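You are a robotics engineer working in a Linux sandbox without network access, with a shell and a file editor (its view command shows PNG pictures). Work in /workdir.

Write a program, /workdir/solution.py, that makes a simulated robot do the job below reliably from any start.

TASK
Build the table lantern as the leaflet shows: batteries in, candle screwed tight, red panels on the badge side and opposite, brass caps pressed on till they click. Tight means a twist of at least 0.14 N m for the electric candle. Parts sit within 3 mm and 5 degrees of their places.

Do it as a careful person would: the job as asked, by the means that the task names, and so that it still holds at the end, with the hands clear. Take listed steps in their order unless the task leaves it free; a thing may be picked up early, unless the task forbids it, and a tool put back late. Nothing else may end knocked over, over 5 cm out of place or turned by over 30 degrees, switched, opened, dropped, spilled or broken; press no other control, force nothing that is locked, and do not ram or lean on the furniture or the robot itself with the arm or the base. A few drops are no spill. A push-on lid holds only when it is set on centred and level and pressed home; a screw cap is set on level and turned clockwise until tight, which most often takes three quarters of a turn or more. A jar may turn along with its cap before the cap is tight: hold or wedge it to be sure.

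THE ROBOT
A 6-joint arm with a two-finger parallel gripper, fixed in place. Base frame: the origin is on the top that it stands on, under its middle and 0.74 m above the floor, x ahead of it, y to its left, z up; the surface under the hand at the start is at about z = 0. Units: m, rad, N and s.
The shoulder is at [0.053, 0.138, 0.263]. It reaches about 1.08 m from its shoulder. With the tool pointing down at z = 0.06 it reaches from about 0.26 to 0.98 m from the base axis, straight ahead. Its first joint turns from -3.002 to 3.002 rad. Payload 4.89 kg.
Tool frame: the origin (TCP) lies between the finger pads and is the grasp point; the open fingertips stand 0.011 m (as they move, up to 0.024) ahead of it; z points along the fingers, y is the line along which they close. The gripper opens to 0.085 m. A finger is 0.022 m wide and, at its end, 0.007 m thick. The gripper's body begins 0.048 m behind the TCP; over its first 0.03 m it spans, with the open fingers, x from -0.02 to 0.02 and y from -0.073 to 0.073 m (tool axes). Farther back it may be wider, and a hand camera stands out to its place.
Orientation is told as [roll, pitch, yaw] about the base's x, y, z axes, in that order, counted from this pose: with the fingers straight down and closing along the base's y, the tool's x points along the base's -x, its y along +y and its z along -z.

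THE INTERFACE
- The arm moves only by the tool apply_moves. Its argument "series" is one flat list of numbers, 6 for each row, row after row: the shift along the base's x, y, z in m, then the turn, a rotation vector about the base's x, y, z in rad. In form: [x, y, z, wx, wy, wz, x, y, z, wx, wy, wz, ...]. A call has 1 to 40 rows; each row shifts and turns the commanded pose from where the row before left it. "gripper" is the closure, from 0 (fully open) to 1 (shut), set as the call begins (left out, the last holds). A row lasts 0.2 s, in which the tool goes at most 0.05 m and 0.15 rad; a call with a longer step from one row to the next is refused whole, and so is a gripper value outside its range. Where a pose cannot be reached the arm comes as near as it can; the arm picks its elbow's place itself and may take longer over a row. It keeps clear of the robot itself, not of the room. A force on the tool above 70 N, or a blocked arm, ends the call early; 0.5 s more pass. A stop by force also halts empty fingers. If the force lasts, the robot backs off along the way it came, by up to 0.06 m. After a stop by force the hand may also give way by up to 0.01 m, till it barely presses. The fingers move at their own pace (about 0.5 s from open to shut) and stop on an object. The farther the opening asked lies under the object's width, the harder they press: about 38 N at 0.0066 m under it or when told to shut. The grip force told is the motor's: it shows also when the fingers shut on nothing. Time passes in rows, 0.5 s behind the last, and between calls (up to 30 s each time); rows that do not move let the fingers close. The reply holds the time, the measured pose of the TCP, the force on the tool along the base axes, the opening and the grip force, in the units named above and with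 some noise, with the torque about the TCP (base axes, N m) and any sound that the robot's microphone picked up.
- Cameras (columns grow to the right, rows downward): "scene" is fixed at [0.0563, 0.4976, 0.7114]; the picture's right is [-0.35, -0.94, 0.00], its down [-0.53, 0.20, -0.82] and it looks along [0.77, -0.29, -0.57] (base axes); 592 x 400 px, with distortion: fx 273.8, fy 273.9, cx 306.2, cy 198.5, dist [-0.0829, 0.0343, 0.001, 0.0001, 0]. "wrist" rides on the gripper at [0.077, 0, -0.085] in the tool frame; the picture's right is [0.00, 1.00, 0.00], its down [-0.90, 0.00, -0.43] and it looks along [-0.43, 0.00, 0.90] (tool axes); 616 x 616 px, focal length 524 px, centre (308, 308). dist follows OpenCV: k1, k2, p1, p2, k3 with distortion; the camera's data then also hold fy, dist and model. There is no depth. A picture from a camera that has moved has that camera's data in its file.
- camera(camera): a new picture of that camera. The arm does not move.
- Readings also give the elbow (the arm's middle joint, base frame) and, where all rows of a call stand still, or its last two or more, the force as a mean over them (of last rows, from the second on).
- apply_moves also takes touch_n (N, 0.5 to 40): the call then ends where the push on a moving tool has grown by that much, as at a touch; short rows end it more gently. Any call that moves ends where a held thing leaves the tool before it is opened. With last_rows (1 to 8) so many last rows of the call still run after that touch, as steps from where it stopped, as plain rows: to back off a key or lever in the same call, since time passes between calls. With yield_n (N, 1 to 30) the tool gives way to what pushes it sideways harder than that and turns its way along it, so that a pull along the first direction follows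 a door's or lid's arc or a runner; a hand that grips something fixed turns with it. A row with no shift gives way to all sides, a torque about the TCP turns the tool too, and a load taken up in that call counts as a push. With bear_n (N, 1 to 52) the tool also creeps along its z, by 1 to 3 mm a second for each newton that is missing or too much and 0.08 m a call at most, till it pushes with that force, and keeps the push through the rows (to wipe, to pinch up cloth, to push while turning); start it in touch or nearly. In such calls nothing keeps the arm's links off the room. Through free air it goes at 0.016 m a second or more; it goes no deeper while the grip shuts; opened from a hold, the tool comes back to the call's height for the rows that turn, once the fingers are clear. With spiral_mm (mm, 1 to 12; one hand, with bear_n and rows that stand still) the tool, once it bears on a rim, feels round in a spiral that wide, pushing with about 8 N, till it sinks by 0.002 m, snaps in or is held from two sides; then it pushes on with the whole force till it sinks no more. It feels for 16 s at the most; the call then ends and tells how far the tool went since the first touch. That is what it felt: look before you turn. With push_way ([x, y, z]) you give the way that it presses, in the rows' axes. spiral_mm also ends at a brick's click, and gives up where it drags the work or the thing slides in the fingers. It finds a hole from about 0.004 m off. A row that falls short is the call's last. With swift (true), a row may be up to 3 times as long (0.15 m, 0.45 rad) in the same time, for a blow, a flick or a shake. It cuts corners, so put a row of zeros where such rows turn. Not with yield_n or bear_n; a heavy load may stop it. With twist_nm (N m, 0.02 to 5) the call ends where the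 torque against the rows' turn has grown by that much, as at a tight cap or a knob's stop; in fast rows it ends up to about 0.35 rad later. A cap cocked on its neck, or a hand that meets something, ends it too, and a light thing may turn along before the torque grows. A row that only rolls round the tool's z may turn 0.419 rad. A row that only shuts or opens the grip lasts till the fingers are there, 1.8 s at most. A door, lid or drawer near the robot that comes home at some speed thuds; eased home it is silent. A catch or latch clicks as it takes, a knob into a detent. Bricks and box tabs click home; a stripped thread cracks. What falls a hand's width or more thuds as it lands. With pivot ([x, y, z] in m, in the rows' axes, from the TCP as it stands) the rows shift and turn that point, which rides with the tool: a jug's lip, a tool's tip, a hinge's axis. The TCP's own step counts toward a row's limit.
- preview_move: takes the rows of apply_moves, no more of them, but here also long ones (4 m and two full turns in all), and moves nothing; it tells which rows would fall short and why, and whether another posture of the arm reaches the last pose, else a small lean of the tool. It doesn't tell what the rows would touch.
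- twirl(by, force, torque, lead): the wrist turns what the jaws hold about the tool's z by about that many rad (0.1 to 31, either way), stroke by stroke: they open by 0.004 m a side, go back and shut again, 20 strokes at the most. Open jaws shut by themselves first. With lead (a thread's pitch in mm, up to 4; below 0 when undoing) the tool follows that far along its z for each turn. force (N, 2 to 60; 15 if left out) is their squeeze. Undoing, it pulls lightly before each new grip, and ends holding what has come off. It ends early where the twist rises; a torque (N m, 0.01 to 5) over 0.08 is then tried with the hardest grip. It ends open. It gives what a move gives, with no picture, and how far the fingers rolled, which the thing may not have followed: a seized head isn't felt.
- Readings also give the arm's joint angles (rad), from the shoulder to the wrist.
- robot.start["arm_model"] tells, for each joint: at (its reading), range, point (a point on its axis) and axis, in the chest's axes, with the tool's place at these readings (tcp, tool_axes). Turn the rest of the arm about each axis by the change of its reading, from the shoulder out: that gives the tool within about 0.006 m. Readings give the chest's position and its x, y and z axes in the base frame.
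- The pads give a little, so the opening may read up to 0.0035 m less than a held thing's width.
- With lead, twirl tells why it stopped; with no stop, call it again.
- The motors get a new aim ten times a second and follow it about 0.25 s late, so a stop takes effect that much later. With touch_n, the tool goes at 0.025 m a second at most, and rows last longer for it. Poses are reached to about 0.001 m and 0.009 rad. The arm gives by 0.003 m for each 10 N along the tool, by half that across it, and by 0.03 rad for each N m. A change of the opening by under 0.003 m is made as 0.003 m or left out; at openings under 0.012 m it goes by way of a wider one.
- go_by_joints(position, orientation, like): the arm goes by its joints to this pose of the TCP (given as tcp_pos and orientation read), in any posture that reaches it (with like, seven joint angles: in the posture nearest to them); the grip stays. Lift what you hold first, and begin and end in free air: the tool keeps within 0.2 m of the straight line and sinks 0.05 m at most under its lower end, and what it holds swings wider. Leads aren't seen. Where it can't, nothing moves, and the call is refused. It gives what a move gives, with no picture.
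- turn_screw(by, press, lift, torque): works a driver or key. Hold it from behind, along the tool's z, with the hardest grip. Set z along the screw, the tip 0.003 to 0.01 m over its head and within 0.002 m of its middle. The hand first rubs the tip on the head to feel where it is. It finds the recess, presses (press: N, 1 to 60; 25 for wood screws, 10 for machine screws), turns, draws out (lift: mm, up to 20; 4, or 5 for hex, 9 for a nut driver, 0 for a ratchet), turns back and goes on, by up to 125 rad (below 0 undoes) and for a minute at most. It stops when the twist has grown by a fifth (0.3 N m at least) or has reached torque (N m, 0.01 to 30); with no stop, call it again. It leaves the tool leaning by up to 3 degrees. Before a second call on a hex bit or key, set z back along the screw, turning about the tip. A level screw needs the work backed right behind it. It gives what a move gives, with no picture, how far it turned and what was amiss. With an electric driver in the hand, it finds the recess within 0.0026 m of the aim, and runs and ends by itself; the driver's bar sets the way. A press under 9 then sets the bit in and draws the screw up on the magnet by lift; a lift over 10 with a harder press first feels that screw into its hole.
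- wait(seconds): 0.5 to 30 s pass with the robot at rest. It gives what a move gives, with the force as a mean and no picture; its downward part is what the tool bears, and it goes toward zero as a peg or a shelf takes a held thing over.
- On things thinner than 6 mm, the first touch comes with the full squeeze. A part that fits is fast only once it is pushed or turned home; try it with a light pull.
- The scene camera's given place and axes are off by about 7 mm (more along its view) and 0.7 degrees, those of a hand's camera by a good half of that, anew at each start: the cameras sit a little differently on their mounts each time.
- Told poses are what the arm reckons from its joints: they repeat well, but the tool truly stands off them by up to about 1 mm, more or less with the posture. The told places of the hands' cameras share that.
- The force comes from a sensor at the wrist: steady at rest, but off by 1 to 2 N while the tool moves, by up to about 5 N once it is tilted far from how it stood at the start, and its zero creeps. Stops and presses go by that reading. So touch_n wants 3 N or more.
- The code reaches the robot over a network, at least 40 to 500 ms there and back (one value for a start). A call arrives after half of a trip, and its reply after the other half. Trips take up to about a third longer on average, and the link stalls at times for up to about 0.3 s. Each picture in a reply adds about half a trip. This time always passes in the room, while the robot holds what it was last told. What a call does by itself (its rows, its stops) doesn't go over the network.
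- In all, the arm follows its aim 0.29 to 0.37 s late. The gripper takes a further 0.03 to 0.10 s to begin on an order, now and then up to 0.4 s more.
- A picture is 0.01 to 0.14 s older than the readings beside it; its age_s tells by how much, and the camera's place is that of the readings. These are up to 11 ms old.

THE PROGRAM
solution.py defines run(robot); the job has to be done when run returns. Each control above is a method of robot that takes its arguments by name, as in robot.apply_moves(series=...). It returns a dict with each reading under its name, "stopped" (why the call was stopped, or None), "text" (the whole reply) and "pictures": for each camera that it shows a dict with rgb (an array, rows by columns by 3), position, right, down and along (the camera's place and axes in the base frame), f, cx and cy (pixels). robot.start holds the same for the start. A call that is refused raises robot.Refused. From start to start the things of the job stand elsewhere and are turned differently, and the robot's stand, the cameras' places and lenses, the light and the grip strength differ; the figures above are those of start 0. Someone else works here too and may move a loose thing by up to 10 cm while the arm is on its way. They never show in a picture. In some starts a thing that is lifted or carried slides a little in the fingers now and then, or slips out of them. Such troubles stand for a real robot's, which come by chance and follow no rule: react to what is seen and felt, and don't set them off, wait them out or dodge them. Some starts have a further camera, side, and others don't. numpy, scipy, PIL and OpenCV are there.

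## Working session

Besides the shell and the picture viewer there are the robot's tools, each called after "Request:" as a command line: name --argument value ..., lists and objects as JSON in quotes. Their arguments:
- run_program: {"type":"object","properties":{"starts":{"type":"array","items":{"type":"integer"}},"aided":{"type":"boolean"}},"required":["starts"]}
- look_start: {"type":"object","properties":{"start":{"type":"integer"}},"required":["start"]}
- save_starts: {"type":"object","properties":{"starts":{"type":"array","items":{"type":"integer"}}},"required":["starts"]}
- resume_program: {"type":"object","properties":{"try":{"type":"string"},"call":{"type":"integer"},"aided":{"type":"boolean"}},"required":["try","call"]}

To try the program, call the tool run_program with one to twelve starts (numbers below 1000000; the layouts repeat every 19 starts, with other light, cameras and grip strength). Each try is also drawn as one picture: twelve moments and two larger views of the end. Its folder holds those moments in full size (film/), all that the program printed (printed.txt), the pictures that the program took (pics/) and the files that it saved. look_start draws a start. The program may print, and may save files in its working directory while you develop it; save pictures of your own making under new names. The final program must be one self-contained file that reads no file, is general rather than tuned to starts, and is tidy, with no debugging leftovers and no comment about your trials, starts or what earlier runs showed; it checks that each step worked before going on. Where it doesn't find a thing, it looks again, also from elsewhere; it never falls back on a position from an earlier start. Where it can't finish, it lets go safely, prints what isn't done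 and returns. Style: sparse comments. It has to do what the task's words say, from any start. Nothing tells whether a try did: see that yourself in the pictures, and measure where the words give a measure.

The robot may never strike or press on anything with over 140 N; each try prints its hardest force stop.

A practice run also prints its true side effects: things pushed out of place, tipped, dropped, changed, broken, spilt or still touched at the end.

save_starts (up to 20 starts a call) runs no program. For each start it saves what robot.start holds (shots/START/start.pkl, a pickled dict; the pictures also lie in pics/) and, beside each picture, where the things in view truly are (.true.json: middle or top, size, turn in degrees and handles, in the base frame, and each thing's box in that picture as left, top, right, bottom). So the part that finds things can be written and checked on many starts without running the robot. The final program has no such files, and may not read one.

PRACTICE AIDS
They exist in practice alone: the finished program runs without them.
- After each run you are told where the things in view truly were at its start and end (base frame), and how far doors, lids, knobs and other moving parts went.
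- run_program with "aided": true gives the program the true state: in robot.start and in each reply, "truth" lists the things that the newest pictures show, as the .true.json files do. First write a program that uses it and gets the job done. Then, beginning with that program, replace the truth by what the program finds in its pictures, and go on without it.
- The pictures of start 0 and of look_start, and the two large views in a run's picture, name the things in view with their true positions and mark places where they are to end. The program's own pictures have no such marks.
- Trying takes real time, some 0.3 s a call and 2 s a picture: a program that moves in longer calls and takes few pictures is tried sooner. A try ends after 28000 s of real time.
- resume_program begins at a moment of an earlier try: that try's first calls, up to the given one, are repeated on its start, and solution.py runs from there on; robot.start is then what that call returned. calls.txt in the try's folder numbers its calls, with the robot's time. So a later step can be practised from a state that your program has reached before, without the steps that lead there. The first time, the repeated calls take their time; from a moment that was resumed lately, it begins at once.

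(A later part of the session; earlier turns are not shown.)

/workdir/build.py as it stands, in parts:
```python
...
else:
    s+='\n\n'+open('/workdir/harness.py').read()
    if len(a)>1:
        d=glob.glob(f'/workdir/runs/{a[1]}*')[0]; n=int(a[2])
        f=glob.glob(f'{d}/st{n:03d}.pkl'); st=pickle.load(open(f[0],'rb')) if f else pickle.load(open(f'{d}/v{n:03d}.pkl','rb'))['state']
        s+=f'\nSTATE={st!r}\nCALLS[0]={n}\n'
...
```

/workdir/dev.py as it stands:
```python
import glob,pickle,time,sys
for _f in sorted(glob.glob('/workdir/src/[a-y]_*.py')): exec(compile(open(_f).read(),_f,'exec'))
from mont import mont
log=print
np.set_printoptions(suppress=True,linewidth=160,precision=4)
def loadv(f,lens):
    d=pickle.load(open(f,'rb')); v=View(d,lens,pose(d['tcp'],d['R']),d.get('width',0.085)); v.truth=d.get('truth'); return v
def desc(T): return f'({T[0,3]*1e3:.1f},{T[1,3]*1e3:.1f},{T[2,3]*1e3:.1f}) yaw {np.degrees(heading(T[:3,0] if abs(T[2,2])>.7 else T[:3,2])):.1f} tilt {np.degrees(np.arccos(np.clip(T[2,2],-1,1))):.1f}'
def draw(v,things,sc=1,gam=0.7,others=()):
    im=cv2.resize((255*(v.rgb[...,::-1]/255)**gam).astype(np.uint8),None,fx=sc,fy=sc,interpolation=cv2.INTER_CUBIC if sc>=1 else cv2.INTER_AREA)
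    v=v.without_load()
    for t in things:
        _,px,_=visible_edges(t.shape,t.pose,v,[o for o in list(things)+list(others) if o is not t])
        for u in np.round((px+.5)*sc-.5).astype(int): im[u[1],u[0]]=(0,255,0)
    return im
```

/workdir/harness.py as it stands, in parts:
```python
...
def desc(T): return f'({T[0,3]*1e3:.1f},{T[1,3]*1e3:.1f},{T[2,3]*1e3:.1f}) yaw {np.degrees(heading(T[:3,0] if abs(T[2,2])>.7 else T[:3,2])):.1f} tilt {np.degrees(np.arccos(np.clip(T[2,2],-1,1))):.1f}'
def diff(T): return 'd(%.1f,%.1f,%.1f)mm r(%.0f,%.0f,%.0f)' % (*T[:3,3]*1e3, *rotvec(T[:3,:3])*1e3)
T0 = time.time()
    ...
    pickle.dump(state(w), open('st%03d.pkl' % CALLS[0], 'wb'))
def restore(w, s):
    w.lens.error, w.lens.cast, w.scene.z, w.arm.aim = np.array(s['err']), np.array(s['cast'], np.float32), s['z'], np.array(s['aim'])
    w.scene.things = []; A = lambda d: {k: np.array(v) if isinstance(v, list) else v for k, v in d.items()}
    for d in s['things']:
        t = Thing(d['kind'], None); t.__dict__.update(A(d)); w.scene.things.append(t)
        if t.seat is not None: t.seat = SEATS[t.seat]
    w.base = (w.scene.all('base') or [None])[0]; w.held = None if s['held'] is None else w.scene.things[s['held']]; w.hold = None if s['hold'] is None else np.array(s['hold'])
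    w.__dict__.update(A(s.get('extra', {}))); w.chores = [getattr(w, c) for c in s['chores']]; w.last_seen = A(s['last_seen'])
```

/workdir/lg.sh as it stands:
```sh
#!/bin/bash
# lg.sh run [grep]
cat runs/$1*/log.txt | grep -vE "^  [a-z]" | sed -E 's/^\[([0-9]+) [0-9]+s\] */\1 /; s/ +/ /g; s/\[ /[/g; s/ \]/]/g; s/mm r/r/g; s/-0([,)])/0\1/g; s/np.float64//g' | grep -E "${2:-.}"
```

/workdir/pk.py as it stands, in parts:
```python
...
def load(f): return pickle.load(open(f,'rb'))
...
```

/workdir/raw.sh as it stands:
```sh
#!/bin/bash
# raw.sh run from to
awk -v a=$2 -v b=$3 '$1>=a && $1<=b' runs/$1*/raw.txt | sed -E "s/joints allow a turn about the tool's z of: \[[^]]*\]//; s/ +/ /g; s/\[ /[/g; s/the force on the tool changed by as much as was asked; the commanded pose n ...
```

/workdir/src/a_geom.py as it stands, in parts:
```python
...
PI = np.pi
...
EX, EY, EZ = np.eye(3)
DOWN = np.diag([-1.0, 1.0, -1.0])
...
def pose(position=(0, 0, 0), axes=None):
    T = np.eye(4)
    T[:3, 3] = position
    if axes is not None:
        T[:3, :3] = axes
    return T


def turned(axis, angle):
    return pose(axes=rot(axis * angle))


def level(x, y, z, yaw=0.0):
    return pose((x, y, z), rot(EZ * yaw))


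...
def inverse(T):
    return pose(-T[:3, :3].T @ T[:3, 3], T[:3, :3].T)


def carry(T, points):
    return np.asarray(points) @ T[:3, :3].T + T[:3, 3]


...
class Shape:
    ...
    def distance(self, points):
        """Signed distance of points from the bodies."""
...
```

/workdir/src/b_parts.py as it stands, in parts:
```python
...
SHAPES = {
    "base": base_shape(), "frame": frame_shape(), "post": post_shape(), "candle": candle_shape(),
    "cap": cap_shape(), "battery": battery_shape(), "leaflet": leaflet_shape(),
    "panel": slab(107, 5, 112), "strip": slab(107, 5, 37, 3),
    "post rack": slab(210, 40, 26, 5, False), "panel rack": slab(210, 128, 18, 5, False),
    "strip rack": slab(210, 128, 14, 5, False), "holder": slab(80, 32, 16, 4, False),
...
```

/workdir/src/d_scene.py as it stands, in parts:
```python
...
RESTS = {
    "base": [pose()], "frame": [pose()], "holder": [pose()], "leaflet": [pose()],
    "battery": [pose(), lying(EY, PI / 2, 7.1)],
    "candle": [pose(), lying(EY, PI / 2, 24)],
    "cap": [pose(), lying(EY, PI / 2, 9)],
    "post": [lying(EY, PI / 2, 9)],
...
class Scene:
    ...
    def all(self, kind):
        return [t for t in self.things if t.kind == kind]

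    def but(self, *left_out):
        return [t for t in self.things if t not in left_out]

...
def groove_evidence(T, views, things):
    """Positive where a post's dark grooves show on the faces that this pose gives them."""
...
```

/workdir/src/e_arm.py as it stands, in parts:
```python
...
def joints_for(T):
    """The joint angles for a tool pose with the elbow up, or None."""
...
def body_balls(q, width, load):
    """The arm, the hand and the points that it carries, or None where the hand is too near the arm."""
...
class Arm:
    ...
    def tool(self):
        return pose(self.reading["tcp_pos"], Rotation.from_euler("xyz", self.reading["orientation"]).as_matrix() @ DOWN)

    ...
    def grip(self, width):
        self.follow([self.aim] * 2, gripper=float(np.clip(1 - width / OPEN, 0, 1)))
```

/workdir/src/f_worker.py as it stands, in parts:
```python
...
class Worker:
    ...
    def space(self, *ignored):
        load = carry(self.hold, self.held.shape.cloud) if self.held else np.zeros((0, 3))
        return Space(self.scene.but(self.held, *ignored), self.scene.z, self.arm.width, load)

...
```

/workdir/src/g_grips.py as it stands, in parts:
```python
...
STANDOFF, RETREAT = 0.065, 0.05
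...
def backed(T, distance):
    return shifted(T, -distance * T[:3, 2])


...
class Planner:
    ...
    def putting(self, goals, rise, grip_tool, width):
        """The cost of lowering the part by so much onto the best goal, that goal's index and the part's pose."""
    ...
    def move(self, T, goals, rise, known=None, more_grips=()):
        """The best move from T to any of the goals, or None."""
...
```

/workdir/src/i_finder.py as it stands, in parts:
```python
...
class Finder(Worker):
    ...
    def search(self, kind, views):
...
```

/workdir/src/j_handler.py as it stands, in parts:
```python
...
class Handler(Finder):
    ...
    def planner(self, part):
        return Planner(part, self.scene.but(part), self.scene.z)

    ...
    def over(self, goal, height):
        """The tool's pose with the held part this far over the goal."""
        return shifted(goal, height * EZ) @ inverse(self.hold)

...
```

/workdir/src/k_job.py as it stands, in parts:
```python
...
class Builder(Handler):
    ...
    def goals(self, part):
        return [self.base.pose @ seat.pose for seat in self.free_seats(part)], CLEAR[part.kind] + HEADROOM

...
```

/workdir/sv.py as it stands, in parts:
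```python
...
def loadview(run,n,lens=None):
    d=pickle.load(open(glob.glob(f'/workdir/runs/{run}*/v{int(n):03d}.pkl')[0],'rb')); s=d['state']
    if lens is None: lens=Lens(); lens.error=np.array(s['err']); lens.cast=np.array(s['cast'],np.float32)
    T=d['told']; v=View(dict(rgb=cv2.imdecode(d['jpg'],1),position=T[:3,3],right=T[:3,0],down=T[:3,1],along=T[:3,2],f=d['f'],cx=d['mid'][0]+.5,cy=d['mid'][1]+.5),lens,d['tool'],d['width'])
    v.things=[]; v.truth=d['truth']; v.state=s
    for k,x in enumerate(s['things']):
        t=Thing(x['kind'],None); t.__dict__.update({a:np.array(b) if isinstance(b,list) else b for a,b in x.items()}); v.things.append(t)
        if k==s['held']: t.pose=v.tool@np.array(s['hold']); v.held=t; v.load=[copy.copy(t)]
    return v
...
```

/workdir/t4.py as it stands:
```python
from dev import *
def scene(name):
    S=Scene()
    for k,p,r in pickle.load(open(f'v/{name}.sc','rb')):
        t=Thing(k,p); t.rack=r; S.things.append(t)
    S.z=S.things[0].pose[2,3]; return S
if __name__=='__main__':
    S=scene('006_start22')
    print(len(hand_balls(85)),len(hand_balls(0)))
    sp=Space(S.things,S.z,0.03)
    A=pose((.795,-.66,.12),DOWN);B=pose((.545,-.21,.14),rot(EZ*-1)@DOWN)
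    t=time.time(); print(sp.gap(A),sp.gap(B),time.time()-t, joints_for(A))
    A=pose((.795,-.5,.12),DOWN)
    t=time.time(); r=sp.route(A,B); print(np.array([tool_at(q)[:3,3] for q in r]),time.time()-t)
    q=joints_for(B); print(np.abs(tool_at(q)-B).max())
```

View /workdir/v/a.png

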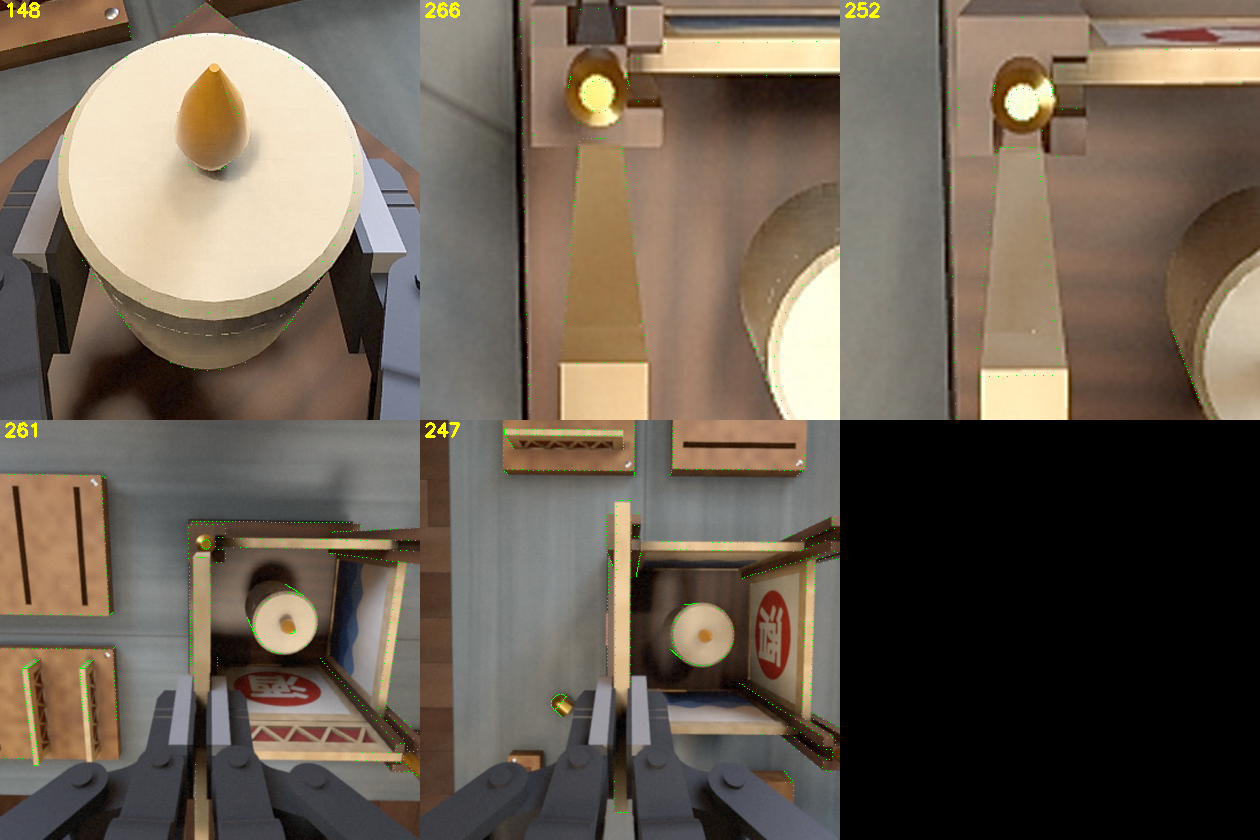

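```bash
cd /workdir && cat t10.py | head -20; cat > t12.py <<'EOF'
from sv import *
import re,os
def confirms(d,kind):
    out=[]
    for l in open(d+'/log.txt'):
        m=re.match(r'\[(\d+) \d+s\]\s+(\w+) (\w+)?',l)
        if not m: continue
        if m[2]=='TAKE': k=m[3]
        if m[2]=='confirm' and k==kind: out.append(int(m[1]))
    return out
if __name__=='__main__':
  for d in sorted(glob.glob('runs/02[45]*')):
    cs=confirms(d,'post')
    if not cs: continue
    lens=loadview(d[5:],cs[0]).lens
    ns=[int(f[-7:-4]) for f in sorted(glob.glob(d+'/v0*.pkl'))][:14]
    vs=[loadview(d[5:],n,lens) for n in ns]
    row=[]
    for c in cs:
        v=loadview(d[5:],c); p=min((t for t in v.things if t.kind=='post'),key=lambda t:np.linalg.norm(t.centre-v.tool[:3,3]))
        th0=loadview(d[5:],cs[0]).things; o0=[t for t in th0 if np.linalg.norm(t.centre-p.centre)>0.005]
        o=[t for t in v.things if t is not p]
        e1=[groove_evidence(p.pose@turned(EZ,k*PI/2),vs,o0) for k in range(4)]
        e2=[groove_evidence(p.pose@turned(EZ,k*PI/2),[v],o) for k in range(4)]
        row.append('%.2f/%.2f'%(e1[0]-max(e1[1:]),e2[0]-min(e2[1:])))
    print(d,cs,row)
EOF
python3 t12.py; python3 sv.py 025_start45 180:180,180,260 193:180,180,260 206:180,180,260 219:180,180,260 186:150,300,316 199:150,300,316 212:150,300,316 225:150,300,316
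```

```text
from t4 import *
import os
def survey(d):
    lens=Lens(); vs=[loadv(f'{d}/s{k}.pkl',lens) for k in range(10)]+[loadv(f,lens) for f in sorted(glob.glob(d+'/b?.pkl'))]
    lens.error,lens.cast,T=pickle.load(open('v/'+os.path.basename(d)+'.cal','rb'))
    return scene(os.path.basename(d)),vs
if __name__=='__main__':
  ims=[]
  for d in sorted(glob.glob('runs/00[56]_*')):
    S,vs=survey(d); o=d[-7:]
    x,z=np.meshgrid(np.linspace(-.04,.04,9),np.linspace(.02,.095,9))
    for p in S.all('panel'):
        t=np.concatenate([tint_at(carry(p.pose,np.c_[x.ravel(),0*x.ravel()+s*.004,z.ravel()]),[v for v in vs if s*unit(carry(inverse(p.pose),v.pose[:3,3]))[1]>.2]or vs[:0] ,S.things) if any(s*unit(carry(inverse(p.pose),v.pose[:3,3]))[1]>.2 for v in vs) else np.zeros((0,3)) for s in (-1,1)])
        w=t[:,0]-t[:,2]; g=t[:,0]-t[:,1]
        o+=f' | {len(t)} r{np.mean(g>.7):.2f} b{np.mean(w<-.1):.2f}' if len(t) else ' | none'
    print(o)
    b=S.things[0]; row=[]
    for k in range(4):
        T=b.pose@turned(EZ,k*PI/2); x,z=np.meshgrid(np.arange(-.04,.04,.0005),np.arange(.04,0,-.0005))
        P=carry(T,np.dstack([x,0*x-.0755,z])); c=P[40,80]
runs/024_start20 [135, 148, 161, 174] ['0.36/0.40', '0.60/0.38', '0.53/0.56', '0.11/0.40']
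runs/024_start21 [135, 148, 161, 174] ['0.38/0.57', '0.60/0.60', '0.58/0.33', '0.19/0.40']
runs/025_start38 [153, 166, 179, 193] ['0.30/0.40', '0.86/0.60', '0.95/0.40', '0.87/0.40']
runs/025_start39 [142, 155, 168, 181] ['0.44/0.37', '0.60/0.60', '0.46/0.38', '0.09/0.40']
runs/025_start40 [161, 174, 187, 200] ['0.36/0.40', '0.60/0.60', '0.55/0.60', '0.22/0.40']
runs/025_start42 [146, 159, 172, 185] ['0.39/0.60', '0.60/0.40', '0.51/0.31', '0.12/0.40']
runs/025_start43 [129, 142, 155, 168] ['0.53/0.60', '0.60/0.40', '0.56/0.33', '0.12/0.59']
runs/025_start45 [180, 193, 206, 219] ['0.40/0.60', '0.60/0.60', '-0.60/0.36', '0.23/0.40']
runs/025_start46 [155, 168, 190, 203] ['0.43/0.60', '0.60/0.60', '0.47/0.60', '0.09/0.48']
```

View /workdir/v/a.png

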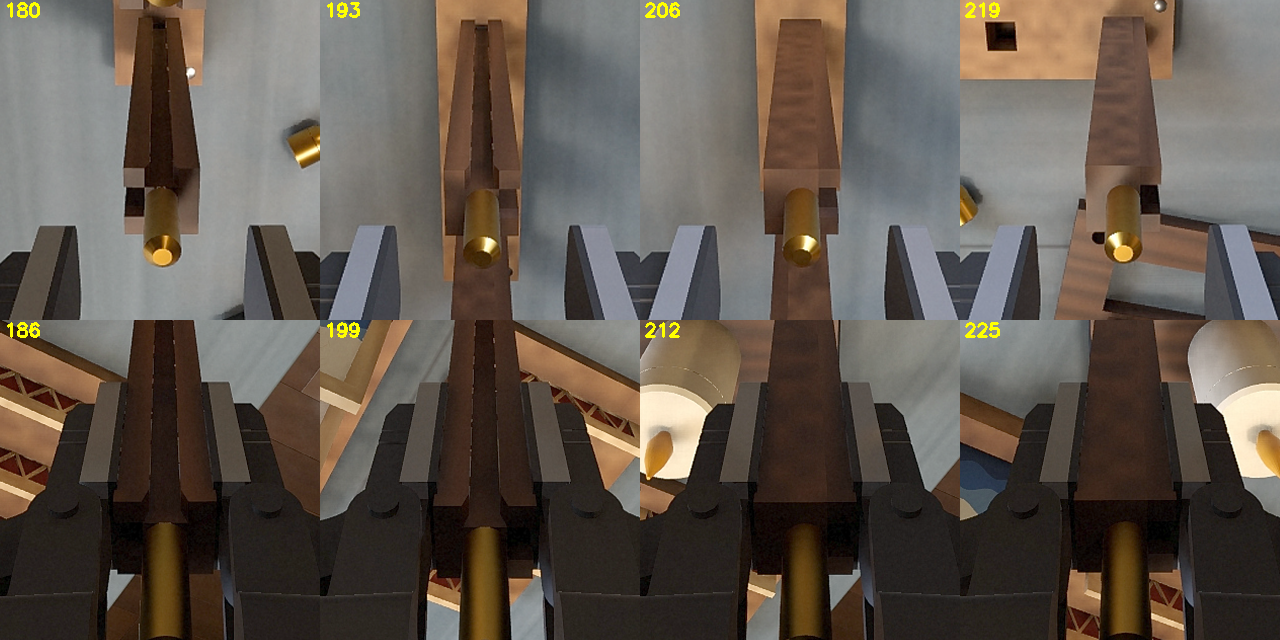

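```bash
cd /workdir && ./lg.sh 025_start44 | awk '$1>=95' | head -6 | cut -c1-150; ./lg.sh 025_start42 | awk '$1>=330' | grep -vE 'push|lantern|hold' | cut -c1-170 | head -36; ./lg.sh 025_start46 | awk '$1>=312 && $1<=340' | grep -v slot| cut -c1-120;  ./raw.sh 025_start46 316 318; grep -E '^  cap' runs/025_start42/log.txt
```

```text
96 gripped 0.0027 d(-1.0,-0.3,0.8)r(0,3,1) [1.2 -0.8 1.] 37.3
97 slid (476.9,-342.6,20.3) yaw 107.1 tilt 0.0 [0.6 -1. 0.5]
99 TAKE candle (502.3,-85.2,44.3) yaw 49.8 tilt 90.0 1.02 [-0.34 0.5 2.4 3.19 1.68 1.92]
102 confirm d(-0.0,0.1,0.4)r(-2,-1,0) 0.645 131
104 gripped 0.0472 d(-0.4,0.3,0.3)r(0,1,-2) [1.6 -0.7 1.2] 41.5
105 DOWN (522.5,-350.0,44.3) yaw 0.0 tilt 90.0
330 home d(1.0,-0.1,-0.5)r(-2,1,5) [-0.4 -0.1 1.4]
353 search cap [('(599.3,-258.7,20.0) yaw 0.0 tilt 0.0', 0.46), ('(600.5,-266.1,29.0) yaw 98.3 tilt 90.0', 0.38), ('(597.0,-266.0,29.0) yaw 79.1 tilt 90.0', 0.37), ('(600
353 SETBACK a cap is not to be found
374 search cap [('(599.4,-259.1,20.0) yaw 0.0 tilt 0.0', 0.51), ('(603.5,-264.7,29.0) yaw 111.5 tilt 90.0', 0.39), ('(599.8,-247.6,29.0) yaw -79.7 tilt 90.0', 0.38), ('(6
374 TAKE cap (699.8,-282.7,29.0) yaw 94.2 tilt 90.0 0.859 [-0.35 0.91 1.73 3.02 2.26 1.01]
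377 confirm d(0.0,0.3,0.2)r(2,0,0) 0.635 52
379 gripped 0.0175 d(-0.5,-1.3,-0.7)r(3,0,-2) [-0.5 0. 1.1] 30
380 PUT 18 [-0.92 0.93 0.83 1.47 0.81 1.16]
384 enter d(0.4,-0.8,1.8)r(3,-5,1) [-0.7 -0.8 2.1]
390 PRESS cap 0 2
397 pressed True 0.913
398 TAKE cap (719.2,-135.7,29.0) yaw 76.4 tilt 90.0 0.859 [-0.12 0.91 1.51 2.3 2.33 1.74]
401 confirm d(0.0,0.5,-0.8)r(8,0,0) 0.697 52
403 gripped 0.0175 d(0.7,-1.8,-1.9)r(0,-2,-5) [-1. 0.3 1.1] 29.6
404 PUT 17 [-0.8 0.54 1.77 2.84 0.94 2.35]
408 enter d(0.7,-1.2,0.3)r(-1,1,0) [-0.1 -1.6 2.4]
414 PRESS cap 0 2.09
420 pressed True 0.905
421 TAKE cap (601.0,-295.2,29.0) yaw 30.0 tilt 90.0 1.35 [-0.45 0.92 1.36 1.78 2.19 2.32]
422 SETBACK no free way for the arm
422 TAKE cap (601.0,-295.2,29.0) yaw 30.0 tilt 90.0 1.35 [-0.45 0.92 1.36 1.78 2.19 2.32]
423 SETBACK no free way for the arm
423 TAKE cap (601.0,-295.2,29.0) yaw 30.0 tilt 90.0 1.35 [-0.45 0.92 1.36 1.78 2.19 2.32]
424 SETBACK no free way for the arm
424 TAKE cap (601.0,-295.2,29.0) yaw 30.0 tilt 90.0 1.35 [-0.45 0.92 1.36 1.78 2.19 2.32]
425 SETBACK no free way for the arm
425 TAKE cap (601.0,-295.2,29.0) yaw 30.0 tilt 90.0 1.35 [-0.45 0.92 1.36 1.78 2.19 2.32]
426 SETBACK no free way for the arm
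426 END 998 96.5
312 TAKE strip (795.1,-663.5,24.0) yaw 179.9 tilt 0.9 0.616 [-0.99 1.33 0.59 2.29 1.09 2.24]
316 confirm d(-0.0,-0.0,-0.1)r(0,-1,2) 0.91 90
318 SETBACK the fingers missed the strip
322 search strip [('(690.7,-534.3,22.4) yaw 1.9 tilt 90.0', 0.29), ('(697.0,-621.9,22.4) yaw 0.0 tilt 90.0', 0.21), ('(6
322 TAKE strip (795.1,-662.2,23.9) yaw 180.0 tilt 1.1 0.816 [-1. 1.34 0.55 2.24 1.07 2.24]
325 confirm d(-0.0,-0.2,0.0)r(1,0,0) 0.936 90
327 SETBACK the fingers missed the strip
331 search strip [('(782.1,-502.0,22.4) yaw -89.9 tilt 90.0', 0.39), ('(696.6,-598.3,22.4) yaw 0.1 tilt 90.0', 0.3), ('(
331 TAKE strip (795.0,-663.7,24.0) yaw 179.9 tilt 1.0 0.618 [-0.99 1.33 0.59 2.29 1.09 2.24]
334 confirm d(-0.3,-0.3,-0.1)r(1,0,2) 0.911 90
336 gripped 0.0053 d(2.3,-0.5,-2.5)r(1,3,-6) [-0.2 1.7 1.1] 26.2
337 PUT 12 [-0.88 0.44 1.73 2.01 0.99 1.3]
340 hold d(-0.3,-0.2,-0.0)r(1,1,-1) 0.873 43 | slid d(-1.3,-0.1,1.2)r(1,41,-2) 0.848 44
340 lantern d(0.4,-0.3,0.0)r(0,0,0) 0.693 387
317 16 [36.76 -0.95 -53.69 -0.32 0.58 1.63] {'touch_n': 6} t 772.9 [785.2 -663.9 70.7] [0.018,0.599,-3.135] F [0.2,0.9,-0.5] M [-0.1,-0.04,-0.08] w 0.0206 0.1| the upper arm leant on something,up to 28 N
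318 7 [-36.67 0.92 53.66 ] {} t 775.0 [749. -661.6 121. ] [0.016,0.597,-3.135] F [0.4,0.5,-0.8] M [-0.08,-0.03,-0.07] w 0.0206 0.0| the upper arm leant on something,up to 28 N
  cap (699.8,-282.7,29.0) yaw 94.2 tilt 90.0
  cap (719.2,-135.7,29.0) yaw 76.4 tilt 90.0
  cap (846.8,-209.2,29.0) yaw 145.8 tilt 90.0
```

```bash
cd /workdir && grep -oE "(the [a-z ]+ (leant|struck|hit|touched|brushed)[^|]*)" runs/*/raw.txt | sort | uniq -c | cut -c1-160; cat > wk.py <<'EOF'
from sv import *
import re
_h=open('harness.py').read()
exec(_h[_h.index('def restore'):]); exec(_h[_h.index('def diff'):_h.index('T0 =')])
class FakeRobot:
    class Refused(Exception): pass
def worker(run,n):
    d=glob.glob(f'/workdir/runs/{run}*')[0]; f=glob.glob(f'{d}/st{n:03d}.pkl')
    s=pickle.load(open(f[0],'rb')) if f else pickle.load(open(f'{d}/v{n:03d}.pkl','rb'))['state']
    l=[l for l in open(d+'/raw.txt') if int(l.split()[0])<=n][-1]
    A=np.array(s['aim']); r=FakeRobot(); r.start=dict(tcp_pos=A[:3,3],orientation=Rotation.from_matrix(A[:3,:3]@DOWN).as_euler('xyz'),width=float(re.search(r' w ([-\d.]+)',l)[1]),contact_force=[0,0,0])
    w=Builder(r); restore(w,s); return w
def nearest(w,T,width=None,k=3):
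    sp=w.space(); b=body_balls(joints_for(T),width or sp.width,sp.load); out=[]
    for t in w.scene.but(w.held):
        g=t.shape.distance(carry(inverse(t.pose),b[:,:3]))-b[:,3]; i=g.argmin(); out.append((round(g[i]*1e3,1),t.kind,int(i-len(b)),b[i].round(3)))
    return sorted(out,key=lambda o:o[0])[:k]
EOF
cat > t11.py <<'EOF'
from wk import *
w=worker('025_start46',316); print([desc(t.pose) for t in w.scene.all('leaflet')]); T=backed(w.arm.aim,-STANDOFF); print(joints_for(T)); print(*nearest(w,T),sep='\n')
w=worker('025_start44',105); print(*nearest(w,w.arm.aim),sep='\n'); print(joints_for(w.arm.aim))
p=w.planner(w.held); place=level(.5225,-.35,w.scene.z)@RESTS['candle'][1]; _,k,g=p.putting([place],.03,inverse(w.hold),w.held_width); T=w.over(g,.03); print(joints_for(T),*nearest(w,T),sep='\n')
w=worker('025_start42',422); c=min(w.scene.all('cap'),key=lambda t:np.linalg.norm(t.centre-(.601,-.295,.03))); m=w.planner(c).move(c.pose,*w.goals(c)); T=backed(m.start@m.grip.tool,STANDOFF); print(joints_for(w.arm.aim),joints_for(T),*nearest(w,T),sep='\n')
EOF
python3 t11.py; grep leaflet runs/02[45]*/log.txt | cut -c1-110
```

```text
      1 runs/025_start38/raw.txt:the upper arm leant on something, up to 7 N
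      1 runs/025_start39/raw.txt:the forearm leant on something, up to 12 N
      2 runs/025_start39/raw.txt:the forearm leant on something, up to 13 N
      1 runs/025_start39/raw.txt:the forearm leant on something, up to 7 N
      1 runs/025_start39/raw.txt:the forearm leant on something, up to 9 N
      1 runs/025_start40/raw.txt:the upper arm leant on something, up to 6 N
      2 runs/025_start40/raw.txt:the upper arm leant on something, up to 9 N
      2 runs/025_start42/raw.txt:the forearm leant on something, up to 10 N
      1 runs/025_start42/raw.txt:the forearm leant on something, up to 8 N
      3 runs/025_start46/raw.txt:the upper arm leant on something, up to 20 N hardest press of base, trunk or arm so far: 48 N
      2 runs/025_start46/raw.txt:the upper arm leant on something, up to 28 N
      1 runs/025_start46/raw.txt:the upper arm leant on something, up to 40 N hardest press of base, trunk or arm so far: 48 N
      1 runs/025_start46/raw.txt:the upper arm leant on something, up to 41 N hardest press of base, trunk or arm so far: 48 N
['(474.5,-417.9,19.8) yaw 69.2 tilt 0.0']
[-0.9935  1.3278  0.593   2.2914  1.0871  2.2378]
(np.float64(7.1), 'strip rack', -206, array([ 0.791, -0.646,  0.041,  0.   ]))
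(np.float64(8.0), 'strip', -109, array([ 0.79 , -0.674,  0.041,  0.   ]))
(np.float64(9.2), 'leaflet', -25, array([ 0.341, -0.419,  0.332,  0.042]))
(np.float64(9.6), 'post', -150, array([ 0.58 , -0.068,  0.135,  0.   ]))
(np.float64(17.4), 'post', -114, array([ 0.565, -0.045,  0.081,  0.   ]))
(np.float64(18.3), 'post rack', -108, array([ 0.553, -0.036,  0.053,  0.   ]))
[-0.3378  0.4006  2.4005  3.0823  1.6767  1.9216]
[-0.7346  0.5986  1.9369  2.7405  1.7914  2.3841]
(np.float64(17.8), 'leaflet', -12, array([ 0.39 , -0.325,  0.292,  0.045]))
(np.float64(47.6), 'base', -63, array([ 0.618, -0.351,  0.074,  0.   ]))
(np.float64(50.0), 'cap', -199, array([ 0.577, -0.383,  0.07 ,  0.   ]))
[-0.5862  0.6693  1.0737  1.743   1.5708  2.4442]
[-0.4051  0.915   1.2071  1.5952  2.1627  2.377 ]
(np.float64(6.6), 'post', -305, array([ 0.737, -0.279,  0.14 ,  0.014]))
(np.float64(18.8), 'panel', -298, array([ 0.76 , -0.281,  0.14 ,  0.   ]))
(np.float64(21.6), 'panel', -305, array([ 0.737, -0.279,  0.14 ,  0.014]))
runs/024_start20/log.txt:  leaflet (497.0,-419.8,19.5) yaw 92.2 tilt 0.0
runs/024_start21/log.txt:  leaflet (492.9,-371.4,20.0) yaw 85.7 tilt 0.0
runs/024_start21/log.txt:[276 932s] SLIDE leaflet (492.9,-371.4,20.0) yaw 85.7 tilt 0.0 (472.9,-370.0,20.0) ya
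runs/024_start21/log.txt:[296 986s] SLIDE leaflet (472.5,-370.0,20.0) yaw 71.3 tilt 0.0 (492.9,-371.4,20.0) ya
runs/024_start23/log.txt:  leaflet (476.4,-200.2,20.7) yaw 103.5 tilt 0.0
runs/025_start38/log.txt:  leaflet (473.6,236.1,0.0) yaw 64.1 tilt 0.0
runs/025_start39/log.txt:  leaflet (497.9,-420.0,20.0) yaw 92.2 tilt 0.0
runs/025_start39/log.txt:[285 1034s] SLIDE leaflet (497.9,-420.0,20.0) yaw 92.2 tilt 0.0 (459.0,-451.5,20.0) y
runs/025_start39/log.txt:[305 1096s] SLIDE leaflet (459.1,-451.7,20.0) yaw 99.5 tilt 0.0 (497.9,-420.0,20.0) y
runs/025_start40/log.txt:  leaflet (493.1,-372.5,20.7) yaw 85.7 tilt 0.0
runs/025_start40/log.txt:[325 1175s] SLIDE leaflet (493.1,-372.5,20.7) yaw 85.7 tilt 0.0 (473.1,-371.0,20.7) y
runs/025_start40/log.txt:[345 1228s] SLIDE leaflet (472.4,-372.0,20.7) yaw 70.9 tilt 0.0 (493.1,-372.5,20.7) y
runs/025_start42/log.txt:  leaflet (476.2,-200.5,20.0) yaw 103.4 tilt 0.0
runs/025_start42/log.txt:[264 993s] SLIDE leaflet (476.2,-200.5,20.0) yaw 103.4 tilt 0.0 (456.7,-205.1,20.0) y
runs/025_start42/log.txt:[311 1140s] SLIDE leaflet (457.0,-203.9,20.0) yaw 125.3 tilt 0.0 (476.2,-200.5,20.0) 
runs/025_start43/log.txt:  leaflet (476.2,-375.5,20.1) yaw 93.6 tilt 0.0
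runs/025_start44/log.txt:  leaflet (477.7,-342.5,20.3) yaw 99.7 tilt 0.0
runs/025_start44/log.txt:[92 297s] SLIDE leaflet (477.7,-342.5,20.3) yaw 99.7 tilt 0.0 (477.7,-342.5,20.3) yaw
runs/025_start45/log.txt:  leaflet (462.7,-368.2,19.9) yaw 92.0 tilt 0.0
runs/025_start46/log.txt:  leaflet (513.3,-421.1,19.8) yaw 84.2 tilt 0.0
runs/025_start46/log.txt:[305 1079s] SLIDE leaflet (513.3,-421.1,19.8) yaw 84.2 tilt 0.0 (473.5,-417.1,19.8) y
runs/025_start46/log.txt:[344 1182s] SLIDE leaflet (474.5,-417.9,19.8) yaw 69.2 tilt 0.0 (513.3,-421.1,19.8) y
```

```bash
cd /workdir && cat > t11.py <<'EOF'
from wk import *
def rawpose(l):
    m=re.search(r" t [\d.]+ \[([^\]]*)\] \[([^\]]*)\]",l); p=np.array(m[1].split(),float)/1e3; o=np.array(m[2].split(','),float)
    return pose(p,Rotation.from_euler('xyz',o).as_matrix()@DOWN)
if __name__=='__main__':
  for d in sorted(glob.glob('runs/025*')):
    L=open(d+'/raw.txt').readlines()
    sts=sorted(int(f[-7:-4]) for f in glob.glob(d+'/st*.pkl')+glob.glob(d+'/v*.pkl'))
    for i,l in enumerate(L):
        if 'leant' in l:
            n=int(l.split()[0]); w=worker(d[5:],max(s for s in sts if s<=n)); T=rawpose(l); q=joints_for(T)
            b=body_balls(q,.02,np.zeros((0,3)))[-50:]; lf=w.scene.all('leaflet')[0]; loc=carry(inverse(lf.pose),b[:,:3]); g=lf.shape.distance(loc)-b[:,3]
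            s=''
            for name,a,c in (('up',3,16),('el',16,21),('fo',21,38)):
                j=a+g[a:c].argmin(); s+=f' {name}{j-a} {g[j]*1e3:.0f} {(loc[j]*1e3).round()}'
            print(d[-2:],n,l.split()[2],re.search(r'the (\w+)[ a-z]* leant.*?(\d+) N',l).groups(),q[:3].round(2),s)
EOF
python3 t11.py; python3 -c "
import pickle;d=pickle.load(open('/workdir/shots/1/start.pkl','rb'));print(d['arm_model'])" | cut -c1-900; ls runs/025_start46/film
```

```text
{'at': [-0.32917, -0.10455, 0.0, 2.09282, 1.9895, 1.56957, -0.32952], 'range': [[-2.96706, 2.96706], [-1.65806, 1.95477], [0.0, 0.0], [0.03491, 2.86234], [-1.15192, 4.76475], [-2.96706, 2.96706], [-3.05433, 3.05433]], 'point': [[0.06, 0.0, 0.0], [0.1046, 0.1306, 0.0], [0.1046, 0.1306, 0.0], [0.0203, 0.0209, 0.4227], [0.3594, -0.0949, 0.2638], [0.4005, 0.0253, 0.2638], [0.4952, -0.0069, 0.1639]], 'axis': [[0.0, 0.0, 1.0], [0.3232, 0.9463, 0.0], [0.0, 0.0, 0.0], [0.3232, 0.9463, 0.0], [-0.3232, -0.9463, 0.0], [-0.9463, 0.3232, -0.0011], [0.0015, 0.0008, -1.0]], 'slides': [False, False, False, False, False, False, False], 'tcp': [0.4954, -0.0068, 0.0218], 'tool_axes': [[-1.0, -0.0005, -0.0015], [-0.0005, 1.0, 0.0008], [0.0015, 0.0008, -1.0]]}
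00_0s.png
01_46s.png
02_123s.png
03_159s.png
04_205s.png
05_284s.png
06_360s.png
07_509s.png
08_634s.png
09_793s.png
10_1087s.png
11_1205s.pngTraceback (most recent call last):
  File "/workdir/t11.py", line 11, in <module>
    n=int(l.split()[0]); w=worker(d[5:],max(s for s in sts if s<=n)); T=rawpose(l); q=joints_for(T)
                                        ~~~^^^^^^^^^^^^^^^^^^^^^^^^
ValueError: max() iterable argument is empty
```

```bash
cd /workdir && grep leant runs/025_start38/raw.txt | cut -c1-260; grep -B2 leant runs/025_start38/raw.txt | cut -c1-160; sed -i 's/max(s for s in sts if s<=n)/max([s for s in sts if s<=n]+[min(s for s in sts if s>36)])/' t11.py; python3 t11.py
```

```text
2 apply 18 [-298.89 -522.34    0.    171.96  362.37 -885.77] {} t 6.0 [ 317.1 -305.8  420.2] [0.0, 0.441, -0.871] F [0.4, -0.6, -0.7] M [0.11, 0.08, 0.03] w 0.0851 0.0 None | joints allow a turn about the tool's z of: [3.316, -2.793] the upper arm leant on som
1 apply 3 [ 0.   0.  66.9  0.   0.   0. ] {} t 1.4 [615.7 216.  420. ] [0.0, 0.0, 0.0] F [-0.3, -0.2, -0.3] M [0.05, -0.03, -0.01] w 0.0851 0.0 None | joints al
2 apply 18 [-298.89 -522.34    0.    171.96  362.37 -885.77] {} t 6.0 [ 317.1 -305.8  420.2] [0.0, 0.441, -0.871] F [0.4, -0.6, -0.7] M [0.11, 0.08, 0.03] w 0.0
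38 2 18 ('upper', '7') [-1.14  0.    1.59]  up0 21 [-285.  180.  263.] el0 367 [-278.  172.  688.] fo0 428 [-389.  263.  688.]
39 335 10 ('forearm', '12') [-1.13  1.03  0.93]  up8 86 [268. 196. 389.] el0 136 [161. 139. 462.] fo16 14 [-230.  128.  315.]
39 336 2 ('forearm', '13') [-1.13  1.03  0.93]  up8 86 [268. 196. 389.] el0 135 [161. 139. 462.] fo16 14 [-230.  128.  315.]
39 337 4 ('forearm', '13') [-1.18  1.09  0.8 ]  up8 68 [249. 202. 374.] el0 113 [134. 150. 440.] fo15 26 [-243.  165.  325.]
39 338 2 ('forearm', '9') [-1.18  1.09  0.8 ]  up8 68 [249. 202. 374.] el0 113 [134. 150. 440.] fo15 26 [-243.  165.  325.]
39 339 23 ('forearm', '7') [-0.79  0.46  1.41]  up5 259 [474. 263. 402.] el3 331 [329. 260. 624.] fo16 226 [ 26.  35. 510.]
40 336 16 ('upper', '9') [-1.    1.33  0.58]  up9 2 [137. 181. 318.] el3 17 [ -2. 158. 344.] fo3 15 [-74. 127. 319.]
40 337 2 ('upper', '9') [-0.99  1.33  0.59]  up9 3 [137. 181. 319.] el3 18 [ -1. 158. 344.] fo3 15 [-74. 127. 320.]
40 338 6 ('upper', '6') [-0.99  1.29  0.59]  up9 15 [139. 184. 331.] el3 34 [  1. 162. 361.] fo3 32 [-72. 130. 338.]
42 239 17 ('forearm', '10') [-1.    0.68  1.61]  up3 44 [275. 204. 326.] el1 247 [ 78. 161. 574.] fo16 15 [-237.  165.  316.]
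42 240 2 ('forearm', '10') [-1.    0.68  1.61]  up3 45 [275. 204. 326.] el1 247 [ 78. 161. 574.] fo16 15 [-237.  165.  317.]
42 241 7 ('forearm', '8') [-1.    0.63  1.6 ]  up3 49 [279. 206. 329.] el1 259 [ 92. 166. 585.] fo16 41 [-236.  165.  345.]
46 317 16 ('upper', '28') [-0.99  1.32  0.59]  up10 10 [154. 176. 329.] el2 20 [ 65. 156. 347.] fo4 11 [-49. 125. 314.]
46 318 7 ('upper', '28') [-1.03  1.17  0.78]  up9 65 [173. 219. 369.] el1 84 [ 93. 158. 411.] fo7 53 [-91.  99. 348.]
46 326 16 ('upper', '41') [-1.    1.33  0.56]  up10 7 [151. 176. 326.] el2 16 [ 62. 156. 343.] fo4 9 [-52. 125. 312.]
46 327 7 ('upper', '40') [-1.03  1.18  0.74]  up9 61 [170. 218. 365.] el1 79 [ 89. 157. 406.] fo6 52 [-81. 116. 355.]
46 335 16 ('upper', '20') [-0.99  1.32  0.6 ]  up10 11 [155. 176. 330.] el2 21 [ 66. 156. 348.] fo4 11 [-48. 124. 314.]
46 336 2 ('upper', '20') [-0.99  1.32  0.6 ]  up10 11 [154. 176. 330.] el2 21 [ 65. 156. 348.] fo4 11 [-48. 124. 314.]
46 337 6 ('upper', '20') [-0.99  1.28  0.61]  up10 25 [157. 179. 344.] el2 37 [ 68. 159. 364.] fo4 28 [-45. 127. 333.]
```

View /workdir/runs/025_start46/film.png

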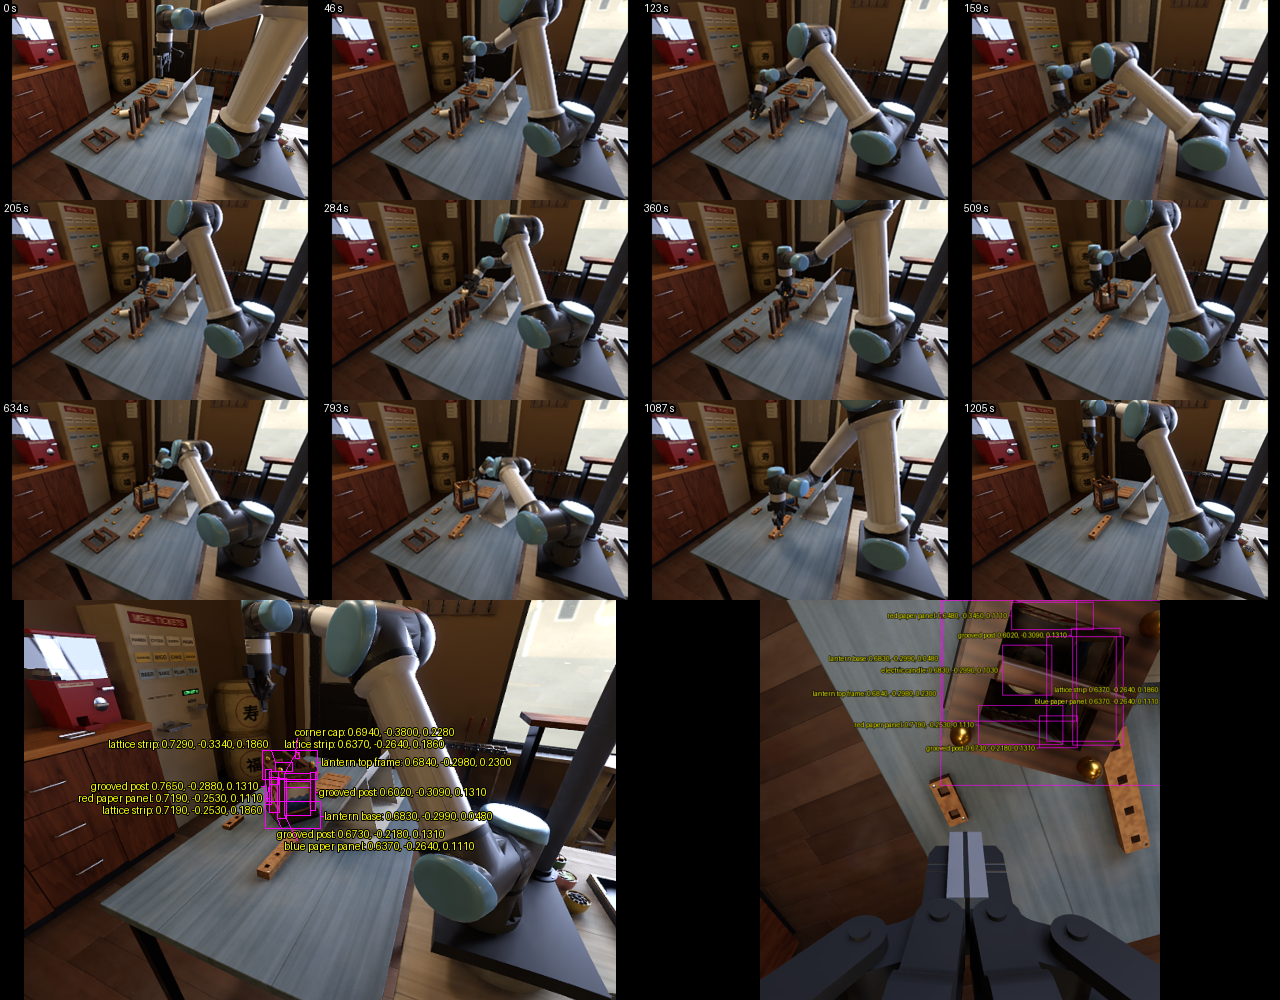

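```bash
cd /workdir && cat > t13.py <<'EOF'
from t11 import *
best=collections.defaultdict(list)
for d in sorted(glob.glob('runs/02[245]*')):
    L=open(d+'/raw.txt').readlines(); loc={}
    sts=sorted(int(f[-7:-4]) for f in glob.glob(d+'/st*.pkl'))
    for l in L:
        n=int(l.split()[0])
        if n<=sts[0] or 'leant' in l: continue
        s=pickle.load(open(d+'/st%03d.pkl'%max(s for s in sts if s<n),'rb')); s2=pickle.load(open(d+'/st%03d.pkl'%min([s for s in sts if s>=n]+[sts[-1]]),'rb'))
        P=[[t['pose'] for t in x['things'] if t['kind']=='leaflet'] for x in (s,s2)]
        q=joints_for(rawpose(l))
        if q is None or not P[0] or P[0]!=P[1]: continue
        b=body_balls(q,.02,np.zeros((0,3)))
        if b is None: continue
        b=b[-50:]; g=SHAPES['leaflet'].distance(carry(inverse(np.array(P[0][0])),b[:,:3]))+.004
        for name,a,c in (('up',3,16),('el',16,21),('fo',21,38),('w1',38,43),('w2',43,47),('w3',47,50)):
            j=a+g[a:c].argmin(); loc[name]=min(loc.get(name,(9e9,)),(round(g[j]*1e3),int(j-a),d[-2:],n))
    for k,v in loc.items(): best[k].append(v)
for k,v in best.items(): print(k,sorted(v)[:6])
EOF
python3 t13.py;  python3 sv.py 025_start38 388:60,240,366 025_start39/334:130,200,400 -o
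```

```text
up [(62, 8, '43', 236), (63, 9, '21', 288), (64, 5, '42', 254), (66, 4, '38', 119), (68, 9, '20', 242), (76, 3, '23', 42)]
el [(74, 4, '20', 257), (74, 4, '39', 263), (75, 4, '43', 249), (76, 2, '42', 276), (83, 3, '21', 288), (107, 4, '40', 115)]
fo [(47, 7, '43', 236), (52, 5, '20', 242), (53, 9, '42', 289), (59, 4, '39', 297), (62, 3, '21', 288), (63, 15, '46', 376)]
w1 [(53, 0, '42', 101), (55, 0, '23', 104), (55, 0, '46', 374), (56, 0, '43', 369), (58, 0, '22', 121), (60, 0, '21', 38)]
w2 [(58, 0, '38', 38), (87, 3, '43', 309), (93, 0, '46', 433), (102, 3, '39', 333), (103, 3, '20', 323), (119, 3, '40', 385)]
w3 [(86, 0, '43', 309), (90, 0, '46', 376), (92, 0, '39', 333), (93, 0, '20', 323), (113, 2, '38', 38), (119, 0, '40', 385)]
```

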